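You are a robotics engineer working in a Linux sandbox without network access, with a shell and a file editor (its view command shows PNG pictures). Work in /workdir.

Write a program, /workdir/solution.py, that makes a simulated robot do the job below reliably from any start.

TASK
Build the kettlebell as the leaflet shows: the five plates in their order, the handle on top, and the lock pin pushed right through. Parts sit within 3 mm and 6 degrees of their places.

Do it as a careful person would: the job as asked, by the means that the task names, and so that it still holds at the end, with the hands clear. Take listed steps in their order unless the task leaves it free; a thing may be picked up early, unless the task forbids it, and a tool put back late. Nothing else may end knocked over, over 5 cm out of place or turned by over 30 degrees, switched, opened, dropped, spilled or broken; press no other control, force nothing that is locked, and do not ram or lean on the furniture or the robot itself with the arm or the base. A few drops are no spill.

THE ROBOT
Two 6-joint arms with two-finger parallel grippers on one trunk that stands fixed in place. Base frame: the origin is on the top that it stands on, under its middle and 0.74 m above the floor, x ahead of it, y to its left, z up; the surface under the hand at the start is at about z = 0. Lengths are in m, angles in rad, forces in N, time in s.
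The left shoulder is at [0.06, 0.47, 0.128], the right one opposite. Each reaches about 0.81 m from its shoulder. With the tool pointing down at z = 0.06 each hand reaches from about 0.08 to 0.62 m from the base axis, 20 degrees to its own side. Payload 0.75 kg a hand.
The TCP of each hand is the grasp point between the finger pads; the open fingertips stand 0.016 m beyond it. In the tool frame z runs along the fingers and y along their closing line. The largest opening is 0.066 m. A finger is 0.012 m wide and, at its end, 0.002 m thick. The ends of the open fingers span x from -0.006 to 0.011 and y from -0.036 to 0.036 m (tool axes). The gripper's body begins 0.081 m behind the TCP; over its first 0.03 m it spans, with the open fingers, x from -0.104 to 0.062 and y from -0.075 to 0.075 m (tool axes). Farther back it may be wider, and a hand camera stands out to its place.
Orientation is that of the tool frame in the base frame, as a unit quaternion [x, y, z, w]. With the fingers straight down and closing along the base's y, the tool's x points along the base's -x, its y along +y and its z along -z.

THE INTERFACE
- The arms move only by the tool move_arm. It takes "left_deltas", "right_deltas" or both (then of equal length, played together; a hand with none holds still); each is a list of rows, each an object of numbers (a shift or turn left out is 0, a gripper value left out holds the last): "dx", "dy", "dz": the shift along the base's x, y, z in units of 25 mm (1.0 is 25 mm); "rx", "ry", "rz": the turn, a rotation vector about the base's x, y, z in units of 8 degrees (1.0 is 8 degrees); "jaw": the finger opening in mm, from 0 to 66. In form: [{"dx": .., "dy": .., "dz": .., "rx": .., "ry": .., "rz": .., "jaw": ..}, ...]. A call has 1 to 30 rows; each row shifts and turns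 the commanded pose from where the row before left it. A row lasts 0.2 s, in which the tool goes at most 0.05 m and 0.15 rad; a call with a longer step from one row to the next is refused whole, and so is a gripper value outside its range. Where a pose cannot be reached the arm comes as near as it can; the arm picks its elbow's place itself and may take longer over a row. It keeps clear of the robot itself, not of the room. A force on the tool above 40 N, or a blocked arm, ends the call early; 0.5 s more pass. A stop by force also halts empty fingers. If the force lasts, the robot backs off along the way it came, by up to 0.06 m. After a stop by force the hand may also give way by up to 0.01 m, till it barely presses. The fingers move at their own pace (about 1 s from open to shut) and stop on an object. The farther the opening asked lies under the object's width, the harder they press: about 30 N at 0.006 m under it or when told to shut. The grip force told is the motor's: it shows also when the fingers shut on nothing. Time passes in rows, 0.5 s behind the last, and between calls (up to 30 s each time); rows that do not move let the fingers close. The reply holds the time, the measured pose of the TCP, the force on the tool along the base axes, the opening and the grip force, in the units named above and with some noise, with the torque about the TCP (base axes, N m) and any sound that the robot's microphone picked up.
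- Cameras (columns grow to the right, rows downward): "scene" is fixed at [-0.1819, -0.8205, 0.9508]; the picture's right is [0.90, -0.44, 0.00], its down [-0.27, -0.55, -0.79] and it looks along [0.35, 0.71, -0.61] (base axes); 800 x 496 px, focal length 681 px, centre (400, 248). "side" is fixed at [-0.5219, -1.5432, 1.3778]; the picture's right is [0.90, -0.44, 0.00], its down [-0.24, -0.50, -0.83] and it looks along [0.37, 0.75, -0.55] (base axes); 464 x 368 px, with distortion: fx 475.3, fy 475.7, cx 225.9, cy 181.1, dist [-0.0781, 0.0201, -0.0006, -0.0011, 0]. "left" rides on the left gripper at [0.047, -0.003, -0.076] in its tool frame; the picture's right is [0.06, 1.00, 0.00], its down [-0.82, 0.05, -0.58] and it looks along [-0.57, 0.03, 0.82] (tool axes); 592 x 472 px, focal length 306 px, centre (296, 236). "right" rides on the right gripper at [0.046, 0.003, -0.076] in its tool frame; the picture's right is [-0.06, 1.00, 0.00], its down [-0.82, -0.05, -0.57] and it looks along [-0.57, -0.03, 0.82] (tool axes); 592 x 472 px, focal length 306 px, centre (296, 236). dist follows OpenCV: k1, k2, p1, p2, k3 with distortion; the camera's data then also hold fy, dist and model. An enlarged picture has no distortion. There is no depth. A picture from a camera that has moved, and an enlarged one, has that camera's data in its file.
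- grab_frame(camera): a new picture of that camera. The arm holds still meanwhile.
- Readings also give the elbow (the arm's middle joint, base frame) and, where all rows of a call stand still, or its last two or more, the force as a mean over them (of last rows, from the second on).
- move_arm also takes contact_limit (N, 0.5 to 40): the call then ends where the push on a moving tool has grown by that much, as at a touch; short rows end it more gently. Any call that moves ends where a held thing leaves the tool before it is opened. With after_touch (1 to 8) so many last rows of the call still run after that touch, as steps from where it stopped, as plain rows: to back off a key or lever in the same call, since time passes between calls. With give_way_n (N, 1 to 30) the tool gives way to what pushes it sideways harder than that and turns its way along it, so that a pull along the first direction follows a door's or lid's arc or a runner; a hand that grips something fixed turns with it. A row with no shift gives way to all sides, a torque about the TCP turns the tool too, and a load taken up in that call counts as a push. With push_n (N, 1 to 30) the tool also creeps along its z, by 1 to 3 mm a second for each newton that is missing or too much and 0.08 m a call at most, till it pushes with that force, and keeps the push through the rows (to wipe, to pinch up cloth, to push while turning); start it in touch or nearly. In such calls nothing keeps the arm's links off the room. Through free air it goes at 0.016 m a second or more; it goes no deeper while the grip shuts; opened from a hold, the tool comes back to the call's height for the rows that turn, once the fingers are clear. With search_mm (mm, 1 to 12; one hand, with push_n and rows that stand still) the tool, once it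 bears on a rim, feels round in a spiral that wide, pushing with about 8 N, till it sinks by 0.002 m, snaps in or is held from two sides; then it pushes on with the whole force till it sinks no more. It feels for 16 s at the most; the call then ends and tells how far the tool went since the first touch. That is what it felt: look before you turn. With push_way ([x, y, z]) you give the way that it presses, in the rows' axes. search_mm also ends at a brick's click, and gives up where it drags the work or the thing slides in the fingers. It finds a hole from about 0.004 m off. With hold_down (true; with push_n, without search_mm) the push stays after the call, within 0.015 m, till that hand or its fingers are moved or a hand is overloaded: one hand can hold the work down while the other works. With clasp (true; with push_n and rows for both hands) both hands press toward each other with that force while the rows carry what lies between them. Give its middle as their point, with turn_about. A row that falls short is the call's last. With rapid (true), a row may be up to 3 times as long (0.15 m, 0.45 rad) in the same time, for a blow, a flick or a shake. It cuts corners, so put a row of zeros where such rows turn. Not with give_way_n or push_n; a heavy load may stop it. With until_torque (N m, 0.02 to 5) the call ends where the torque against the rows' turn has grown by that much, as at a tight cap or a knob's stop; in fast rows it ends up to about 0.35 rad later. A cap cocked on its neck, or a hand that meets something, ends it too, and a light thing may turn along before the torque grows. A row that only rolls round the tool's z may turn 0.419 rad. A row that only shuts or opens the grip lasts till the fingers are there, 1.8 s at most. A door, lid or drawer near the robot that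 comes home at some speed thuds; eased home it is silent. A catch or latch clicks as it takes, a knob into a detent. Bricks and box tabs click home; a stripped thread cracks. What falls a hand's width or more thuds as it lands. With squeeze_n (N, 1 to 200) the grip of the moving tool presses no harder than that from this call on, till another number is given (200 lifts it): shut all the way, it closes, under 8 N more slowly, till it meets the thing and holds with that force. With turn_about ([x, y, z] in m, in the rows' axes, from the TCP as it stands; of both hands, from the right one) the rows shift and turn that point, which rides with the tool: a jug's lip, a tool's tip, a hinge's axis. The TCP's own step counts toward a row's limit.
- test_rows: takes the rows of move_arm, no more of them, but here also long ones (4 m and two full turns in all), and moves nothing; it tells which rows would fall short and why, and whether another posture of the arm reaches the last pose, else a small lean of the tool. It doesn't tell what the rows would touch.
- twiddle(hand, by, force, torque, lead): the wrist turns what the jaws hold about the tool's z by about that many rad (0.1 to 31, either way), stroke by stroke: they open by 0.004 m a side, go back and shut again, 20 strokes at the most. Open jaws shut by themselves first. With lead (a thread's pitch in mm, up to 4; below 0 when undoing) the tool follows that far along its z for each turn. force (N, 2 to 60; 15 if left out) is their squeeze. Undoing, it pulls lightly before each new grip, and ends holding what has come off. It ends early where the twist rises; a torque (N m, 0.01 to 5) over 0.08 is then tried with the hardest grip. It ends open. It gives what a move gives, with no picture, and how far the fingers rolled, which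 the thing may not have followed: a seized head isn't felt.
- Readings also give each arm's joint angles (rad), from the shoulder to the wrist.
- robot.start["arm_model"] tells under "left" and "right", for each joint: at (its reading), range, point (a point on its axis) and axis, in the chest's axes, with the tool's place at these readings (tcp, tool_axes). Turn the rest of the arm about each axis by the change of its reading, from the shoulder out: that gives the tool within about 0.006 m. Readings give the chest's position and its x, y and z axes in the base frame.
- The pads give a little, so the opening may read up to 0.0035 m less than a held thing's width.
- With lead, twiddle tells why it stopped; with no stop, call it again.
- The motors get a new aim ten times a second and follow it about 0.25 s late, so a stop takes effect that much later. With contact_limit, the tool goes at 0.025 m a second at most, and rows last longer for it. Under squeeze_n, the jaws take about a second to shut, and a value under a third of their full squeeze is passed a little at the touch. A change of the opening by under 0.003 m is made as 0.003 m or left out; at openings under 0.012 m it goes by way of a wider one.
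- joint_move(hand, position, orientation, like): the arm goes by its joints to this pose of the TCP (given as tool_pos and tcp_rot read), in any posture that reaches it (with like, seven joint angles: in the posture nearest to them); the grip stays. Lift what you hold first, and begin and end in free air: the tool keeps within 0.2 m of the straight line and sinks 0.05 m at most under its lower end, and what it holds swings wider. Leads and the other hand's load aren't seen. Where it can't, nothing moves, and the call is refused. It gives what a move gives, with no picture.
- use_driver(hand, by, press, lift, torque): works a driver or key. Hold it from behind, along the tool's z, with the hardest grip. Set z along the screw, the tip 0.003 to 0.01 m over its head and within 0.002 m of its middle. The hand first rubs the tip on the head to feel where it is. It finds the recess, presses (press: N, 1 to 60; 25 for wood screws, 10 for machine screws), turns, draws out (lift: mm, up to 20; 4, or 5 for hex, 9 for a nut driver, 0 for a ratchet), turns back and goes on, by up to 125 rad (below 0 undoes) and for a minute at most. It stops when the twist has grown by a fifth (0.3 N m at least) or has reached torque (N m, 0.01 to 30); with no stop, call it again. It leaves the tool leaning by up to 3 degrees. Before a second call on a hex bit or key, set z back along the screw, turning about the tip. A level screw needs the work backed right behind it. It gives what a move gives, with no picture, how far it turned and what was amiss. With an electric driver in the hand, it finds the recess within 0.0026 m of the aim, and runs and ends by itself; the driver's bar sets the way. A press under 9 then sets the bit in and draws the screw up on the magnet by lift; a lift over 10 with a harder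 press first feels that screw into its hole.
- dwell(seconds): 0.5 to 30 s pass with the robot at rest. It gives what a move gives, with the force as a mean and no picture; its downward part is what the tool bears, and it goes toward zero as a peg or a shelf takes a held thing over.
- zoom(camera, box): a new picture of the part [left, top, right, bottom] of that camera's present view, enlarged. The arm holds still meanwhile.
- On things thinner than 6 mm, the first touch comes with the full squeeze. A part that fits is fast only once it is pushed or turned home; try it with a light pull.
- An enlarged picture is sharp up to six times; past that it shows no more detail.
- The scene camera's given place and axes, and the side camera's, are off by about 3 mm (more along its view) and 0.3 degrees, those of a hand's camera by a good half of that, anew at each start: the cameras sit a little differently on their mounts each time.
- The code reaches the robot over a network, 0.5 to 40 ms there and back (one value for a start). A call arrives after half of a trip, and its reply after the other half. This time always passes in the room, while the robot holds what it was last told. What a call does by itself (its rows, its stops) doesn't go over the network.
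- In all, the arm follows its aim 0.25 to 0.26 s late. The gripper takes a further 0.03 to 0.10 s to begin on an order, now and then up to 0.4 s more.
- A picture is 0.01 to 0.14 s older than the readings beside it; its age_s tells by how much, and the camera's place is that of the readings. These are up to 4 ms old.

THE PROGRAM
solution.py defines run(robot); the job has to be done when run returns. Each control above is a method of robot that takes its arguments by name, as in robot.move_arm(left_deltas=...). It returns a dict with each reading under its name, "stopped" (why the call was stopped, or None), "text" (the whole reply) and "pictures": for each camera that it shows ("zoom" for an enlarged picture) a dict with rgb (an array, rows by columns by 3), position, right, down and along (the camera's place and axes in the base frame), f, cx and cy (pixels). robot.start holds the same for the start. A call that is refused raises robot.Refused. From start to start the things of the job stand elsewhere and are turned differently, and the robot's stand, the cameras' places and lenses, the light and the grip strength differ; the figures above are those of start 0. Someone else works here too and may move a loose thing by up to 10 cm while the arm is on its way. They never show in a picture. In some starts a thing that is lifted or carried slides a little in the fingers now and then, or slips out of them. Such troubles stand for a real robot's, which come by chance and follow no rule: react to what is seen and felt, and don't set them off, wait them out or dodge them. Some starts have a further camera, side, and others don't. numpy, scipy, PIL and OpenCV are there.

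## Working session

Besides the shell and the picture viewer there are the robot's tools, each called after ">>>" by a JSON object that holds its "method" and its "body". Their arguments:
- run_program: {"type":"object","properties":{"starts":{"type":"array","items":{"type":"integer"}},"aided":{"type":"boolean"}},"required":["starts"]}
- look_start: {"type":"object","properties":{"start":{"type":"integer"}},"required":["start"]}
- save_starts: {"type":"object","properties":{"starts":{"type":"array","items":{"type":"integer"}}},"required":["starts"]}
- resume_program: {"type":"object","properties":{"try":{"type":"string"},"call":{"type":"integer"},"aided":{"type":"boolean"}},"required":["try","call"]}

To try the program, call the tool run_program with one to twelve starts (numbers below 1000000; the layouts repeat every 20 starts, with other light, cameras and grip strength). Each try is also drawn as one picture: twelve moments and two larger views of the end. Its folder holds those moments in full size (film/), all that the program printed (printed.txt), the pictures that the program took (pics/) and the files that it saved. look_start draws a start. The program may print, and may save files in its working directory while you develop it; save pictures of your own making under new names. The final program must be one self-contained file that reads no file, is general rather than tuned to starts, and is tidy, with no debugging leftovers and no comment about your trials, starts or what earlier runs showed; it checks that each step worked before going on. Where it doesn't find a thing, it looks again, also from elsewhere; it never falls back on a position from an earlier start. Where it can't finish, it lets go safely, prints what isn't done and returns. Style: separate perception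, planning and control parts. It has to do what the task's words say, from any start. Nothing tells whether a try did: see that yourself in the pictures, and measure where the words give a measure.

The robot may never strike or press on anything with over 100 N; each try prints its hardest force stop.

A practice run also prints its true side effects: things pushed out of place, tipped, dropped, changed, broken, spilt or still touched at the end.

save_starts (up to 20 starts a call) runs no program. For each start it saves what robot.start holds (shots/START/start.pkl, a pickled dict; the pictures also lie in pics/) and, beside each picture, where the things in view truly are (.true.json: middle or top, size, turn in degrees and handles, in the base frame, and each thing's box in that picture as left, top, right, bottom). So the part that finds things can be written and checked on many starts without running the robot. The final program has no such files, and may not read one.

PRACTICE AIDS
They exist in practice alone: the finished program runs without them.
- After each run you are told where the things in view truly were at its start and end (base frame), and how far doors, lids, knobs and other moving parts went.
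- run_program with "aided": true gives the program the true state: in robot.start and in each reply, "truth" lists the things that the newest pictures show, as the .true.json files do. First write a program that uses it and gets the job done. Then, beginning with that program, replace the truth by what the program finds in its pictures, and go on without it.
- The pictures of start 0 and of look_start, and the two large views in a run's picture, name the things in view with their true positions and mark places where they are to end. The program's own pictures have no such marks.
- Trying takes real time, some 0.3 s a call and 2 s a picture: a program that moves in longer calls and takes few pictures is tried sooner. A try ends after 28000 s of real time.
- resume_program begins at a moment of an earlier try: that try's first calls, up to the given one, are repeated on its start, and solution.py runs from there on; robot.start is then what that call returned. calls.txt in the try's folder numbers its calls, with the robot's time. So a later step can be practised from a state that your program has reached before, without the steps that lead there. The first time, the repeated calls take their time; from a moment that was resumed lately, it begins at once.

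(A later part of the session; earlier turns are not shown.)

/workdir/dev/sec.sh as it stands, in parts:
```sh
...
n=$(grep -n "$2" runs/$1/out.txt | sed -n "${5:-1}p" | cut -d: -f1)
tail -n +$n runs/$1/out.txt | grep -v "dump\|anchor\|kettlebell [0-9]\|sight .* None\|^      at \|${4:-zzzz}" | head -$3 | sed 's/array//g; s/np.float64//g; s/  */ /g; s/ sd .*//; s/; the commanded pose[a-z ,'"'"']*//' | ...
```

```bash
cd /workdir && for r in runs/030_* runs/031_*; do if grep -q "slipped out" $r/out.txt; then echo "== $r"; grep -v "dump\|anchor\|sight\|hover\|down" $r/out.txt | grep -B7 "slipped out" | sed 's/array//g; s/np.float64//g; s/  */ /g' | cut -c1-260; fi; done | head -150
```

```text
== runs/030_start203
 SEATED red [ 0.2 -0.8 0.7 -0.2 0.1 -0.5]
STEP 3 yellow
 plan right 0.66 source [ 337.2 -164.6 1.4 1. 1.1 -84.7] grasp [ 4.1 0. 20.3 -0. -156. -0. ] seat [344.4 25.7 61. -0. -0. -90.8] pull False False
 grip 0.0558 [-2.4 -3.5 4.4]
 gauge [ 0.7 0.3 -0.4 0.4 0.1 -0.1]
 STOP right 473.1 stopped in row 8 (right hand): the held thing left the tool; the commanded pose is now the measured one [-0.7 -1.4 -1.1] 0.0
 at [ 39.6 6.5 107.9 25. 51.5 111.8] to [ 56.2 29.6 63.2 13.6 65.4 145.1] n 34
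SETBACK: the yellow part slipped out of the right hand.
== runs/030_start211
bearings [350.2 128.8 0. 0. 0. 89.9] [-6.3 3.8 1.1] [('leaflet', ([585.2, 288.2, 9.4, -3.2]), (23.0)), ('pin', ([ 320.5, -200.5, 16.6, 13.8]), (19.0)), ('red', ([486.8, 240.9, 1.2, 85.4]), (7.0)), ('teal', ([137.1, 200.3, 0.4, 97.8]), (5.0)), ('handle', ([ 543
STEP 0 teal
 plan left 0.38 source [140.7 -11.4 0.1 -0. -0.1 -30.6] grasp [ -1.4 0. 19.7 0. 172. 0. ] seat [350.2 128.8 22. -0. -0. -90.1] pull False False
 grip 0.0558 [-0.5 6.4 0.9]
 gauge [-0.5 -0.1 0.3 -0.1 0. -0. ]
 STOP left 245.4 stopped in row 8 (left hand): the held thing left the tool; the commanded pose is now the measured one [ 0.5 3.2 -1.2] 0.0
 at [83.2 24.4 75. -6.6 77.5 55.2] to [ 47.5 14. 85.2 4.4 76.2 -42.8] n 34
SETBACK: the teal part slipped out of the left hand.
== runs/030_start214
 in -3 -58 [-0.4 -0.5 3.8 -0.2 -0.1 0. ] [ 3.2 -1.4 13.5] 0.0559
 SEATED yellow [-0.4 -0.5 0.2 0.3 -0. 0. ]
STEP 4 teal
 plan right 0.71 source [305.7 -99.4 0.2 0.5 -0. 0.3] grasp [ 0. 0. 19. 0. 180. 0.] seat [200. 0. 0. 0. 0. 90.] pull False False
 grip 0.0556 [-3.4 -5.9 1.2]
 STOP right 674.5 stopped in row 5 (right hand): the held thing left the tool; the commanded pose is now the measured one [1.1 2.5 0. ] 0.0
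 at [58.2 22.8 90.6 -3.4 64.9 57.6] to [58.2 23.1 90.6 -3.3 65.5 57.2] n 5
SETBACK: the teal part slipped out of the right hand.
== runs/031_start211
 SEATED red [ 0.4 -0.7 0.6 -0. 0.2 -0. ]
STEP 3 yellow
 plan right 0.73 source [340.5 -65.2 0.5 0.4 -0.3 75.7] grasp [ 0. 0. 19. 0. 180. 0.] seat [260. 0. 0. 0. 0. 90.] pull False False
 grip 0.0558 [1. 0.2 8.6]
 gauge [ 0.1 0. -0. 0.2 0. -0.1]
 STOP right 659.6 stopped in row 22 (right hand): the held thing left the tool; the commanded pose is now the measured one [0.7 2.3 2.1] 0.0
 at [ 67. 34.6 70. 1.3 75. -23.5] to [ 66.8 34.6 70.1 1.2 75.2 -23.4] n 22
SETBACK: the yellow part slipped out of the right hand.
--
 kettlebell 2 [(([ 1. , -1.7, 0.1, -0.2, -0.1, 0.1]), 0.91, 355), (([ 1. , -1.7, 0.1, -0.2, -0.1, 0.1]), 0.91, 355), (([ 1. , -1.7, 0.1, -0.2, -0.1, 0.1]), 0.91, 355)]
 recover [349.7 128.1 0. 0. 0. 89.9] [(([250.7, 53.1, 30.2, 22.3, 22.1, -79.3]), (inf))]
 inspect yellow [250.7 53.1 30.2 22.3 22.1 -79.3] [(([260.1, 1.6, 2. , 2.3, -0. , 89.6]), (5.0))]
 plan left 0.36 source [260.1 1.6 2. 0. 2.3 -90.4] grasp [ 0. 0. 19. 0. 180. 0.] seat [349.7 128.1 61. -0. -0. -90.1] pull False False
 grip 0.0558 [ 2. -3.7 8.8]
 STOP left 739.7 stopped in row 5 (left hand): the held thing left the tool; the commanded pose is now the measured one [ 1.8 -2.5 0.3] 0.0
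 at [ 67. 33.8 71.6 -0.7 75.4 -22.5] to [ 67. 34.3 71.4 -0.9 75.4 -22.4] n 5
SETBACK: the yellow part slipped out of the left hand.
== runs/031_start305
 gauge [ 0.2 -0.1 -0.3 -0.1 -0.1 -0.1]
 in 58 3 [-0.6 0.5 0.5 0.2 -0.2 0.3] [ 0.7 0.9 -1.6] 0.0558
 in 54 -1 [-0.4 0.1 -1. -0.2 0.2 -0.2] [ 0.5 0.9 -2. ] 0.0558
 in 50 -5 [-0.3 0. 0.9 -0.2 0.2 -0.4] [ 1.5 1.8 -2.1] 0.0558
 in 46 -9 [ 0.1 -0.1 -0.2 -0.2 0.3 -0.5] [ 0.4 0.6 -2.2] 0.0558
 STOP right 549.8 stopped in row 2 (right hand): the held thing left the tool; the commanded pose is now the measured one [1.3 1.8 1.2] 0.0307
 at [ 63.1 31.2 68.8 16. 51.3 150.4] to [ 63.1 31.2 69.1 15.9 51.4 149.8] n 2
SETBACK: the yellow part slipped out of the right hand.
== runs/031_start319
 SEATED red [-0.2 0. -0. 0. -0.2 -0.4]
STEP 3 yellow
 plan right 0.71 source [ 290.8 -154.1 0.4 0.2 0.3 -100.3] grasp [ 4.1 0. 20.3 -0. -156. -0. ] seat [346.4 30.1 61. -0. -0. -90.1] pull False False
 grip 0.0557 [-3.8 -4.2 1.2]
 gauge [ 0.8 1. -0.3 0.5 0.2 0.2]
 STOP right 521.2 stopped in row 12 (right hand): the held thing left the tool; the commanded pose is now the measured one [0.2 1.2 1. ] 0.0
 at [ 49. -4.8 112.1 15. 51.4 140.1] to [ 56.6 31.3 60.4 11.5 68.3 144.6] n 35
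SETBACK: the yellow part slipped out of the right hand.
```

>>> {"method": "run_program", "body": {"starts": [7000,18341,52762,90123,133704,250985,314166,471827,588008,690449,803570,999991]}}

```text
start 7000: the program ran to its end; ended at 941 s after 440 calls; force stops 0; side effects: none; picture: runs/034_start7000/film.png
truly, at the start (base frame, m): teal weight plate middle [0.207, 0.142, 0.007], turned -44.0 degrees; yellow weight plate middle [0.327, -0.07, 0.007], turned -118.0 degrees; red weight plate middle [0.49, 0.383, 0.007], turned -165.0 degrees; yellow weight plate middle [0.229, 0.35, 0.007], turned 178.0 degrees; teal weight plate middle [0.165, 0.0, 0.007], turned 24.0 degrees; kettlebell handle middle [0.477, -0.054, 0.06], turned -100.0 degrees; lock pin middle [0.332, -0.2, 0.021], turned -90.0 degrees; kettlebell base middle [0.346, 0.13, 0.058], turned -90.0 degrees; leaflet middle [0.694, 0.149, 0.133], turned -89.0 degrees
truly, at the end (base frame, m): teal weight plate middle [0.346, 0.13, 0.081], turned -90.0 degrees; yellow weight plate middle [0.347, 0.129, 0.068], turned -90.0 degrees; red weight plate middle [0.346, 0.13, 0.055], turned 90.0 degrees; yellow weight plate middle [0.347, 0.129, 0.042], turned 90.0 degrees; teal weight plate middle [0.347, 0.129, 0.029], turned 90.0 degrees; kettlebell handle middle [0.346, 0.131, 0.147], turned -92.0 degrees; lock pin middle [0.335, 0.13, 0.101], turned -90.0 degrees; kettlebell base middle [0.346, 0.13, 0.058], turned -90.0 degrees
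Setback: the teal part slipped out of the left hand.
The kettlebell is built.

start 18341: the program ran to its end; ended at 875 s after 445 calls; force stops 0; side effects: none; picture: runs/034_start18341/film.png
truly, at the start (base frame, m): teal weight plate middle [0.213, 0.098, 0.007], turned -65.0 degrees; yellow weight plate middle [0.348, -0.2, 0.007], turned 94.0 degrees; red weight plate middle [0.515, 0.216, 0.007], turned 89.0 degrees; yellow weight plate middle [0.374, 0.191, 0.007], turned -69.0 degrees; teal weight plate middle [0.198, -0.103, 0.007], turned 179.0 degrees; kettlebell handle middle [0.478, -0.337, 0.06], turned 92.0 degrees; lock pin middle [0.332, -0.35, 0.021], turned -90.0 degrees; kettlebell base middle [0.346, -0.02, 0.058], turned -90.0 degrees; leaflet middle [0.68, 0.057, 0.133], turned -94.0 degrees
truly, at the end (base frame, m): teal weight plate middle [0.347, -0.021, 0.081], turned 90.0 degrees; yellow weight plate middle [0.346, -0.02, 0.042], turned -90.0 degrees; red weight plate middle [0.347, -0.021, 0.055], turned 90.0 degrees; yellow weight plate middle [0.347, -0.021, 0.068], turned -90.0 degrees; teal weight plate middle [0.346, -0.02, 0.029], turned 90.0 degrees; kettlebell handle middle [0.346, -0.021, 0.147], turned 89.0 degrees; lock pin middle [0.335, -0.02, 0.101], turned -90.0 degrees
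The kettlebell is built.

start 52762: the program ran to its end; ended at 790 s after 377 calls; force stops 0; side effects: none; picture: runs/034_start52762/film.png
truly, at the start (base frame, m): teal weight plate middle [0.047, 0.135, 0.007], turned 100.0 degrees; yellow weight plate middle [0.303, -0.211, 0.007], turned -75.0 degrees; red weight plate middle [0.399, 0.073, 0.007], turned 100.0 degrees; yellow weight plate middle [0.303, 0.221, 0.007], turned -86.0 degrees; teal weight plate middle [0.177, -0.099, 0.007], turned 57.0 degrees; kettlebell handle middle [0.459, -0.111, 0.06], turned 59.0 degrees; lock pin middle [0.282, -0.35, 0.021], turned -90.0 degrees; kettlebell base middle [0.296, -0.02, 0.058], turned -90.0 degrees; leaflet middle [0.645, 0.04, 0.133], turned -90.0 degrees
truly, at the end (base frame, m): teal weight plate middle [0.297, -0.021, 0.081], turned 90.0 degrees; yellow weight plate middle [0.296, -0.02, 0.042], turned 90.0 degrees; red weight plate middle [0.296, -0.021, 0.055], turned 90.0 degrees; yellow weight plate middle [0.296, -0.02, 0.068], turned 90.0 degrees; teal weight plate middle [0.296, -0.02, 0.029], turned 90.0 degrees; kettlebell handle middle [0.296, -0.02, 0.147], turned 90.0 degrees; lock pin middle [0.285, -0.02, 0.101], turned -90.0 degrees
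The kettlebell is built.

start 90123: the program ran to its end; ended at 828 s after 393 calls; force stops 0; side effects: none; picture: runs/034_start90123/film.png
truly, at the start (base frame, m): teal weight plate middle [0.183, 0.021, 0.007], turned 170.0 degrees; yellow weight plate middle [0.34, -0.155, 0.007], turned -84.0 degrees; red weight plate middle [0.492, 0.275, 0.007], turned -152.0 degrees; yellow weight plate middle [0.343, 0.248, 0.007], turned -89.0 degrees; teal weight plate middle [0.226, -0.14, 0.007], turned -83.0 degrees; kettlebell handle middle [0.523, -0.21, 0.06], turned 150.0 degrees; lock pin middle [0.332, -0.3, 0.021], turned -90.0 degrees; kettlebell base middle [0.346, 0.03, 0.058], turned -90.0 degrees; leaflet middle [0.68, 0.107, 0.133], turned -90.0 degrees
truly, at the end (base frame, m): teal weight plate middle [0.347, 0.03, 0.029], turned 90.0 degrees; yellow weight plate middle [0.346, 0.03, 0.068], turned -90.0 degrees; red weight plate middle [0.346, 0.03, 0.055], turned 90.0 degrees; yellow weight plate middle [0.346, 0.03, 0.042], turned 90.0 degrees; teal weight plate middle [0.347, 0.03, 0.081], turned -90.0 degrees; kettlebell handle middle [0.346, 0.031, 0.147], turned -91.0 degrees; lock pin middle [0.335, 0.03, 0.101], turned -91.0 degrees
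The kettlebell is built.

start 133704: the program ran to its end; ended at 1144 s after 521 calls; force stops 0; side effects: none; picture: runs/034_start133704/film.png
truly, at the start (base frame, m): teal weight plate middle [0.203, 0.376, 0.007], turned 179.0 degrees; yellow weight plate middle [0.457, 0.007, 0.007], turned -29.0 degrees; red weight plate middle [0.463, 0.363, 0.007], turned -111.0 degrees; yellow weight plate middle [0.325, 0.346, 0.007], turned -101.0 degrees; teal weight plate middle [0.211, -0.062, 0.007], turned -112.0 degrees; kettlebell handle middle [0.438, -0.121, 0.06], turned 178.0 degrees; lock pin middle [0.332, -0.2, 0.021], turned -90.0 degrees; kettlebell base middle [0.346, 0.13, 0.058], turned -90.0 degrees
truly, at the end (base frame, m): teal weight plate middle [0.346, 0.13, 0.029], turned 90.0 degrees; yellow weight plate middle [0.346, 0.13, 0.068], turned -90.0 degrees; red weight plate middle [0.346, 0.13, 0.055], turned 90.0 degrees; yellow weight plate middle [0.346, 0.13, 0.042], turned 90.0 degrees; teal weight plate middle [0.347, 0.13, 0.081], turned -90.0 degrees; kettlebell handle middle [0.346, 0.13, 0.147], turned 87.0 degrees; lock pin middle [0.335, 0.131, 0.101], turned -91.0 degrees; kettlebell base middle [0.346, 0.13, 0.058], turned -90.0 degrees
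Setback: the yellow part slipped out of the left hand.
Setback: the handle part can't be lined up as it is held.
The kettlebell is built.

start 250985: the program ran to its end; ended at 846 s after 379 calls; force stops 0; side effects: none; picture: runs/034_start250985/film.png
truly, at the start (base frame, m): teal weight plate middle [0.226, 0.264, 0.007], turned 117.0 degrees; yellow weight plate middle [0.264, -0.17, 0.007], turned 21.0 degrees; red weight plate middle [0.389, 0.098, 0.007], turned 82.0 degrees; yellow weight plate middle [0.376, 0.272, 0.007], turned -78.0 degrees; teal weight plate middle [0.116, 0.055, 0.007], turned -116.0 degrees; kettlebell handle middle [0.502, -0.188, 0.06], turned -13.0 degrees; lock pin middle [0.282, -0.25, 0.021], turned -90.0 degrees; kettlebell base middle [0.296, 0.08, 0.058], turned -90.0 degrees; leaflet middle [0.6, 0.199, 0.133], turned -90.0 degrees
truly, at the end (base frame, m): teal weight plate middle [0.297, 0.079, 0.081], turned 90.0 degrees; yellow weight plate middle [0.296, 0.08, 0.068], turned -88.0 degrees; red weight plate middle [0.296, 0.08, 0.055], turned 92.0 degrees; yellow weight plate middle [0.296, 0.08, 0.042], turned -88.0 degrees; teal weight plate middle [0.296, 0.08, 0.029], turned -89.0 degrees; kettlebell handle middle [0.297, 0.08, 0.147], turned 90.0 degrees; lock pin middle [0.285, 0.08, 0.101], turned -89.0 degrees; leaflet middle [0.6, 0.199, 0.133], turned -90.0 degrees; kettlebell base middle [0.296, 0.08, 0.058], turned -90.0 degrees
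Setback: the yellow part slipped out of the right hand.
The kettlebell is built.

start 314166: the program ran to its end; ended at 797 s after 364 calls; force stops 0; side effects: none; picture: runs/034_start314166/film.png
truly, at the start (base frame, m): teal weight plate middle [0.145, 0.083, 0.007], turned -13.0 degrees; yellow weight plate middle [0.3, -0.118, 0.007], turned -125.0 degrees; red weight plate middle [0.466, 0.195, 0.007], turned 87.0 degrees; yellow weight plate middle [0.329, 0.255, 0.007], turned 49.0 degrees; teal weight plate middle [0.117, -0.118, 0.007], turned 51.0 degrees; kettlebell handle middle [0.424, -0.128, 0.06], turned 94.0 degrees; lock pin middle [0.282, -0.3, 0.021], turned -90.0 degrees; kettlebell base middle [0.296, 0.03, 0.058], turned -90.0 degrees; leaflet middle [0.643, 0.119, 0.133], turned -87.0 degrees
truly, at the end (base frame, m): teal weight plate middle [0.296, 0.029, 0.029], turned 90.0 degrees; yellow weight plate middle [0.296, 0.03, 0.068], turned -90.0 degrees; red weight plate middle [0.297, 0.03, 0.055], turned 90.0 degrees; yellow weight plate middle [0.296, 0.029, 0.042], turned -90.0 degrees; teal weight plate middle [0.296, 0.03, 0.081], turned -90.0 degrees; kettlebell handle middle [0.296, 0.03, 0.147], turned 90.0 degrees; lock pin middle [0.285, 0.03, 0.101], turned -90.0 degrees
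The kettlebell is built.

start 471827: the program ran to its end; ended at 852 s after 388 calls; force stops 0; side effects: none; picture: runs/034_start471827/film.png
truly, at the start (base frame, m): teal weight plate middle [0.057, 0.202, 0.007], turned 96.0 degrees; yellow weight plate middle [0.21, -0.118, 0.007], turned 104.0 degrees; red weight plate middle [0.283, 0.36, 0.007], turned 159.0 degrees; yellow weight plate middle [0.257, 0.21, 0.007], turned -14.0 degrees; teal weight plate middle [0.021, -0.165, 0.007], turned 87.0 degrees; kettlebell handle middle [0.38, -0.166, 0.06], turned -101.0 degrees; lock pin middle [0.182, -0.25, 0.021], turned -90.0 degrees; leaflet middle [0.51, 0.22, 0.133], turned -80.0 degrees; kettlebell base middle [0.196, 0.08, 0.058], turned -90.0 degrees
truly, at the end (base frame, m): teal weight plate middle [0.196, 0.08, 0.029], turned 90.0 degrees; yellow weight plate middle [0.196, 0.08, 0.068], turned 89.0 degrees; red weight plate middle [0.196, 0.079, 0.055], turned 90.0 degrees; yellow weight plate middle [0.196, 0.08, 0.042], turned -90.0 degrees; teal weight plate middle [0.197, 0.08, 0.081], turned 90.0 degrees; kettlebell handle middle [0.196, 0.081, 0.147], turned -90.0 degrees; lock pin middle [0.185, 0.08, 0.101], turned -90.0 degrees; leaflet middle [0.51, 0.22, 0.133], turned -80.0 degrees
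The kettlebell is built.

start 588008: the program ran to its end; ended at 889 s after 410 calls; force stops 0; side effects: none; picture: runs/034_start588008/film.png
truly, at the start (base frame, m): teal weight plate middle [0.133, 0.197, 0.007], turned 25.0 degrees; yellow weight plate middle [0.26, -0.093, 0.007], turned -112.0 degrees; red weight plate middle [0.358, 0.207, 0.007], turned 165.0 degrees; yellow weight plate middle [0.28, 0.341, 0.007], turned 109.0 degrees; teal weight plate middle [0.13, -0.116, 0.007], turned 74.0 degrees; kettlebell handle middle [0.415, -0.127, 0.06], turned 171.0 degrees; lock pin middle [0.232, -0.25, 0.021], turned -90.0 degrees; leaflet middle [0.562, 0.187, 0.133], turned -89.0 degrees; kettlebell base middle [0.246, 0.08, 0.058], turned -90.0 degrees
truly, at the end (base frame, m): teal weight plate middle [0.246, 0.08, 0.029], turned -90.0 degrees; yellow weight plate middle [0.246, 0.08, 0.068], turned -90.0 degrees; red weight plate middle [0.246, 0.08, 0.055], turned 90.0 degrees; yellow weight plate middle [0.246, 0.08, 0.042], turned 90.0 degrees; teal weight plate middle [0.247, 0.079, 0.081], turned 90.0 degrees; kettlebell handle middle [0.247, 0.081, 0.147], turned -91.0 degrees; lock pin middle [0.235, 0.08, 0.101], turned -91.0 degrees; leaflet middle [0.562, 0.187, 0.133], turned -89.0 degrees; kettlebell base middle [0.246, 0.08, 0.058], turned -90.0 degrees
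The kettlebell is built.

start 690449: the program ran to its end; ended at 824 s after 384 calls; force stops 0; side effects: none; picture: runs/034_start690449/film.png
truly, at the start (base frame, m): teal weight plate middle [0.095, 0.227, 0.007], turned 102.0 degrees; yellow weight plate middle [0.325, -0.065, 0.007], turned -96.0 degrees; red weight plate middle [0.468, 0.298, 0.007], turned -9.0 degrees; yellow weight plate middle [0.307, 0.368, 0.007], turned -98.0 degrees; teal weight plate middle [0.141, -0.041, 0.007], turned 146.0 degrees; kettlebell handle middle [0.487, -0.126, 0.06], turned 87.0 degrees; lock pin middle [0.332, -0.2, 0.021], turned -90.0 degrees; kettlebell base middle [0.346, 0.13, 0.058], turned -90.0 degrees; leaflet middle [0.663, 0.261, 0.133], turned -88.0 degrees
truly, at the end (base frame, m): teal weight plate middle [0.346, 0.13, 0.081], turned 90.0 degrees; yellow weight plate middle [0.346, 0.13, 0.068], turned -89.0 degrees; red weight plate middle [0.346, 0.13, 0.055], turned -90.0 degrees; yellow weight plate middle [0.347, 0.13, 0.042], turned -90.0 degrees; teal weight plate middle [0.347, 0.129, 0.029], turned 90.0 degrees; kettlebell handle middle [0.346, 0.129, 0.147], turned 87.0 degrees; lock pin middle [0.335, 0.13, 0.101], turned -92.0 degrees; kettlebell base middle [0.346, 0.13, 0.058], turned -90.0 degrees
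The kettlebell is built.

start 803570: the program ran to its end; ended at 822 s after 387 calls; force stops 0; side effects: none; picture: runs/034_start803570/film.png
truly, at the start (base frame, m): teal weight plate middle [0.095, 0.102, 0.007], turned -115.0 degrees; yellow weight plate middle [0.337, -0.094, 0.007], turned -157.0 degrees; red weight plate middle [0.427, 0.219, 0.007], turned -86.0 degrees; yellow weight plate middle [0.335, 0.181, 0.007], turned -98.0 degrees; teal weight plate middle [0.158, -0.215, 0.007], turned -23.0 degrees; kettlebell handle middle [0.493, -0.242, 0.06], turned 24.0 degrees; lock pin middle [0.282, -0.3, 0.021], turned -90.0 degrees; kettlebell base middle [0.296, 0.03, 0.058], turned -90.0 degrees; leaflet middle [0.618, 0.162, 0.133], turned -89.0 degrees
truly, at the end (base frame, m): teal weight plate middle [0.296, 0.03, 0.029], turned -90.0 degrees; yellow weight plate middle [0.296, 0.03, 0.068], turned 90.0 degrees; red weight plate middle [0.297, 0.029, 0.055], turned 90.0 degrees; yellow weight plate middle [0.296, 0.03, 0.042], turned -90.0 degrees; teal weight plate middle [0.296, 0.03, 0.081], turned -90.0 degrees; kettlebell handle middle [0.297, 0.03, 0.147], turned 90.0 degrees; lock pin middle [0.285, 0.03, 0.101], turned -91.0 degrees
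The kettlebell is built.

start 999991: the program ran to its end; ended at 943 s after 442 calls; force stops 0; side effects: none; picture: runs/034_start999991/film.png
truly, at the start (base frame, m): teal weight plate middle [0.133, 0.2, 0.007], turned -82.0 degrees; yellow weight plate middle [0.337, -0.064, 0.007], turned -104.0 degrees; red weight plate middle [0.481, 0.24, 0.007], turned 85.0 degrees; yellow weight plate middle [0.362, 0.28, 0.007], turned -113.0 degrees; teal weight plate middle [0.137, -0.01, 0.007], turned 150.0 degrees; kettlebell handle middle [0.537, -0.129, 0.06], turned 135.0 degrees; lock pin middle [0.332, -0.2, 0.021], turned -90.0 degrees; kettlebell base middle [0.346, 0.13, 0.058], turned -90.0 degrees; leaflet middle [0.662, 0.293, 0.133], turned -89.0 degrees
truly, at the end (base frame, m): teal weight plate middle [0.346, 0.13, 0.029], turned -90.0 degrees; yellow weight plate middle [0.347, 0.129, 0.068], turned 90.0 degrees; red weight plate middle [0.346, 0.13, 0.055], turned -90.0 degrees; yellow weight plate middle [0.346, 0.13, 0.042], turned -90.0 degrees; teal weight plate middle [0.346, 0.13, 0.081], turned 90.0 degrees; kettlebell handle middle [0.347, 0.131, 0.147], turned -90.0 degrees; lock pin middle [0.335, 0.13, 0.101], turned -90.0 degrees; kettlebell base middle [0.346, 0.13, 0.058], turned -90.0 degrees
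The kettlebell is built.
```

```bash
cd /workdir && cmp solution.py /tmp/final_a.py && echo unchanged
```

```text
unchanged
```

```bash
cd /workdir && cat runs/03[234]_*/printed.txt | grep Setback | sed 's/left\|right hand/HAND/; s/teal\|yellow\|red/plate/' | sed 's/HAND hand/HAND/' | sort | uniq -c; echo "tries with a slip: $(grep -l 'slipped' runs/03[234]_*/printed.txt | wc -l)"; echo "built: $(grep -l 'is built' runs/03[234]_*/printed.txt | wc -l)"; grep -n "open(\|truth\|pickle" solution.py; tail -16 solution.py
```

```text
      1 Setback: the handle part can't be lined up as it is held.
      2 Setback: the handle part slipped out of the HAND.
      2 Setback: the pin part doesn't sit right.
      3 Setback: the plate part isn't where it was.
     15 Setback: the plate part slipped out of the HAND.
tries with a slip: 12
built: 36
        for thing in stock.of_kind(kind):
            thing.doubt = np.inf


def run(robot):
    builder = Builder(robot)
    try:
        builder.build()
        print("The kettlebell is built.")
    except Setback as setback:
        missing = ", ".join(ORDER[len(builder.stock.built):]) or "none"
        print(f"Not done: {setback}. Parts still missing: {missing}.")
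        try:
            builder.persist(builder.clear_hands, builder.back_off)
        except Setback as further:
            print(f"The hands aren't clear: {further}.")
```

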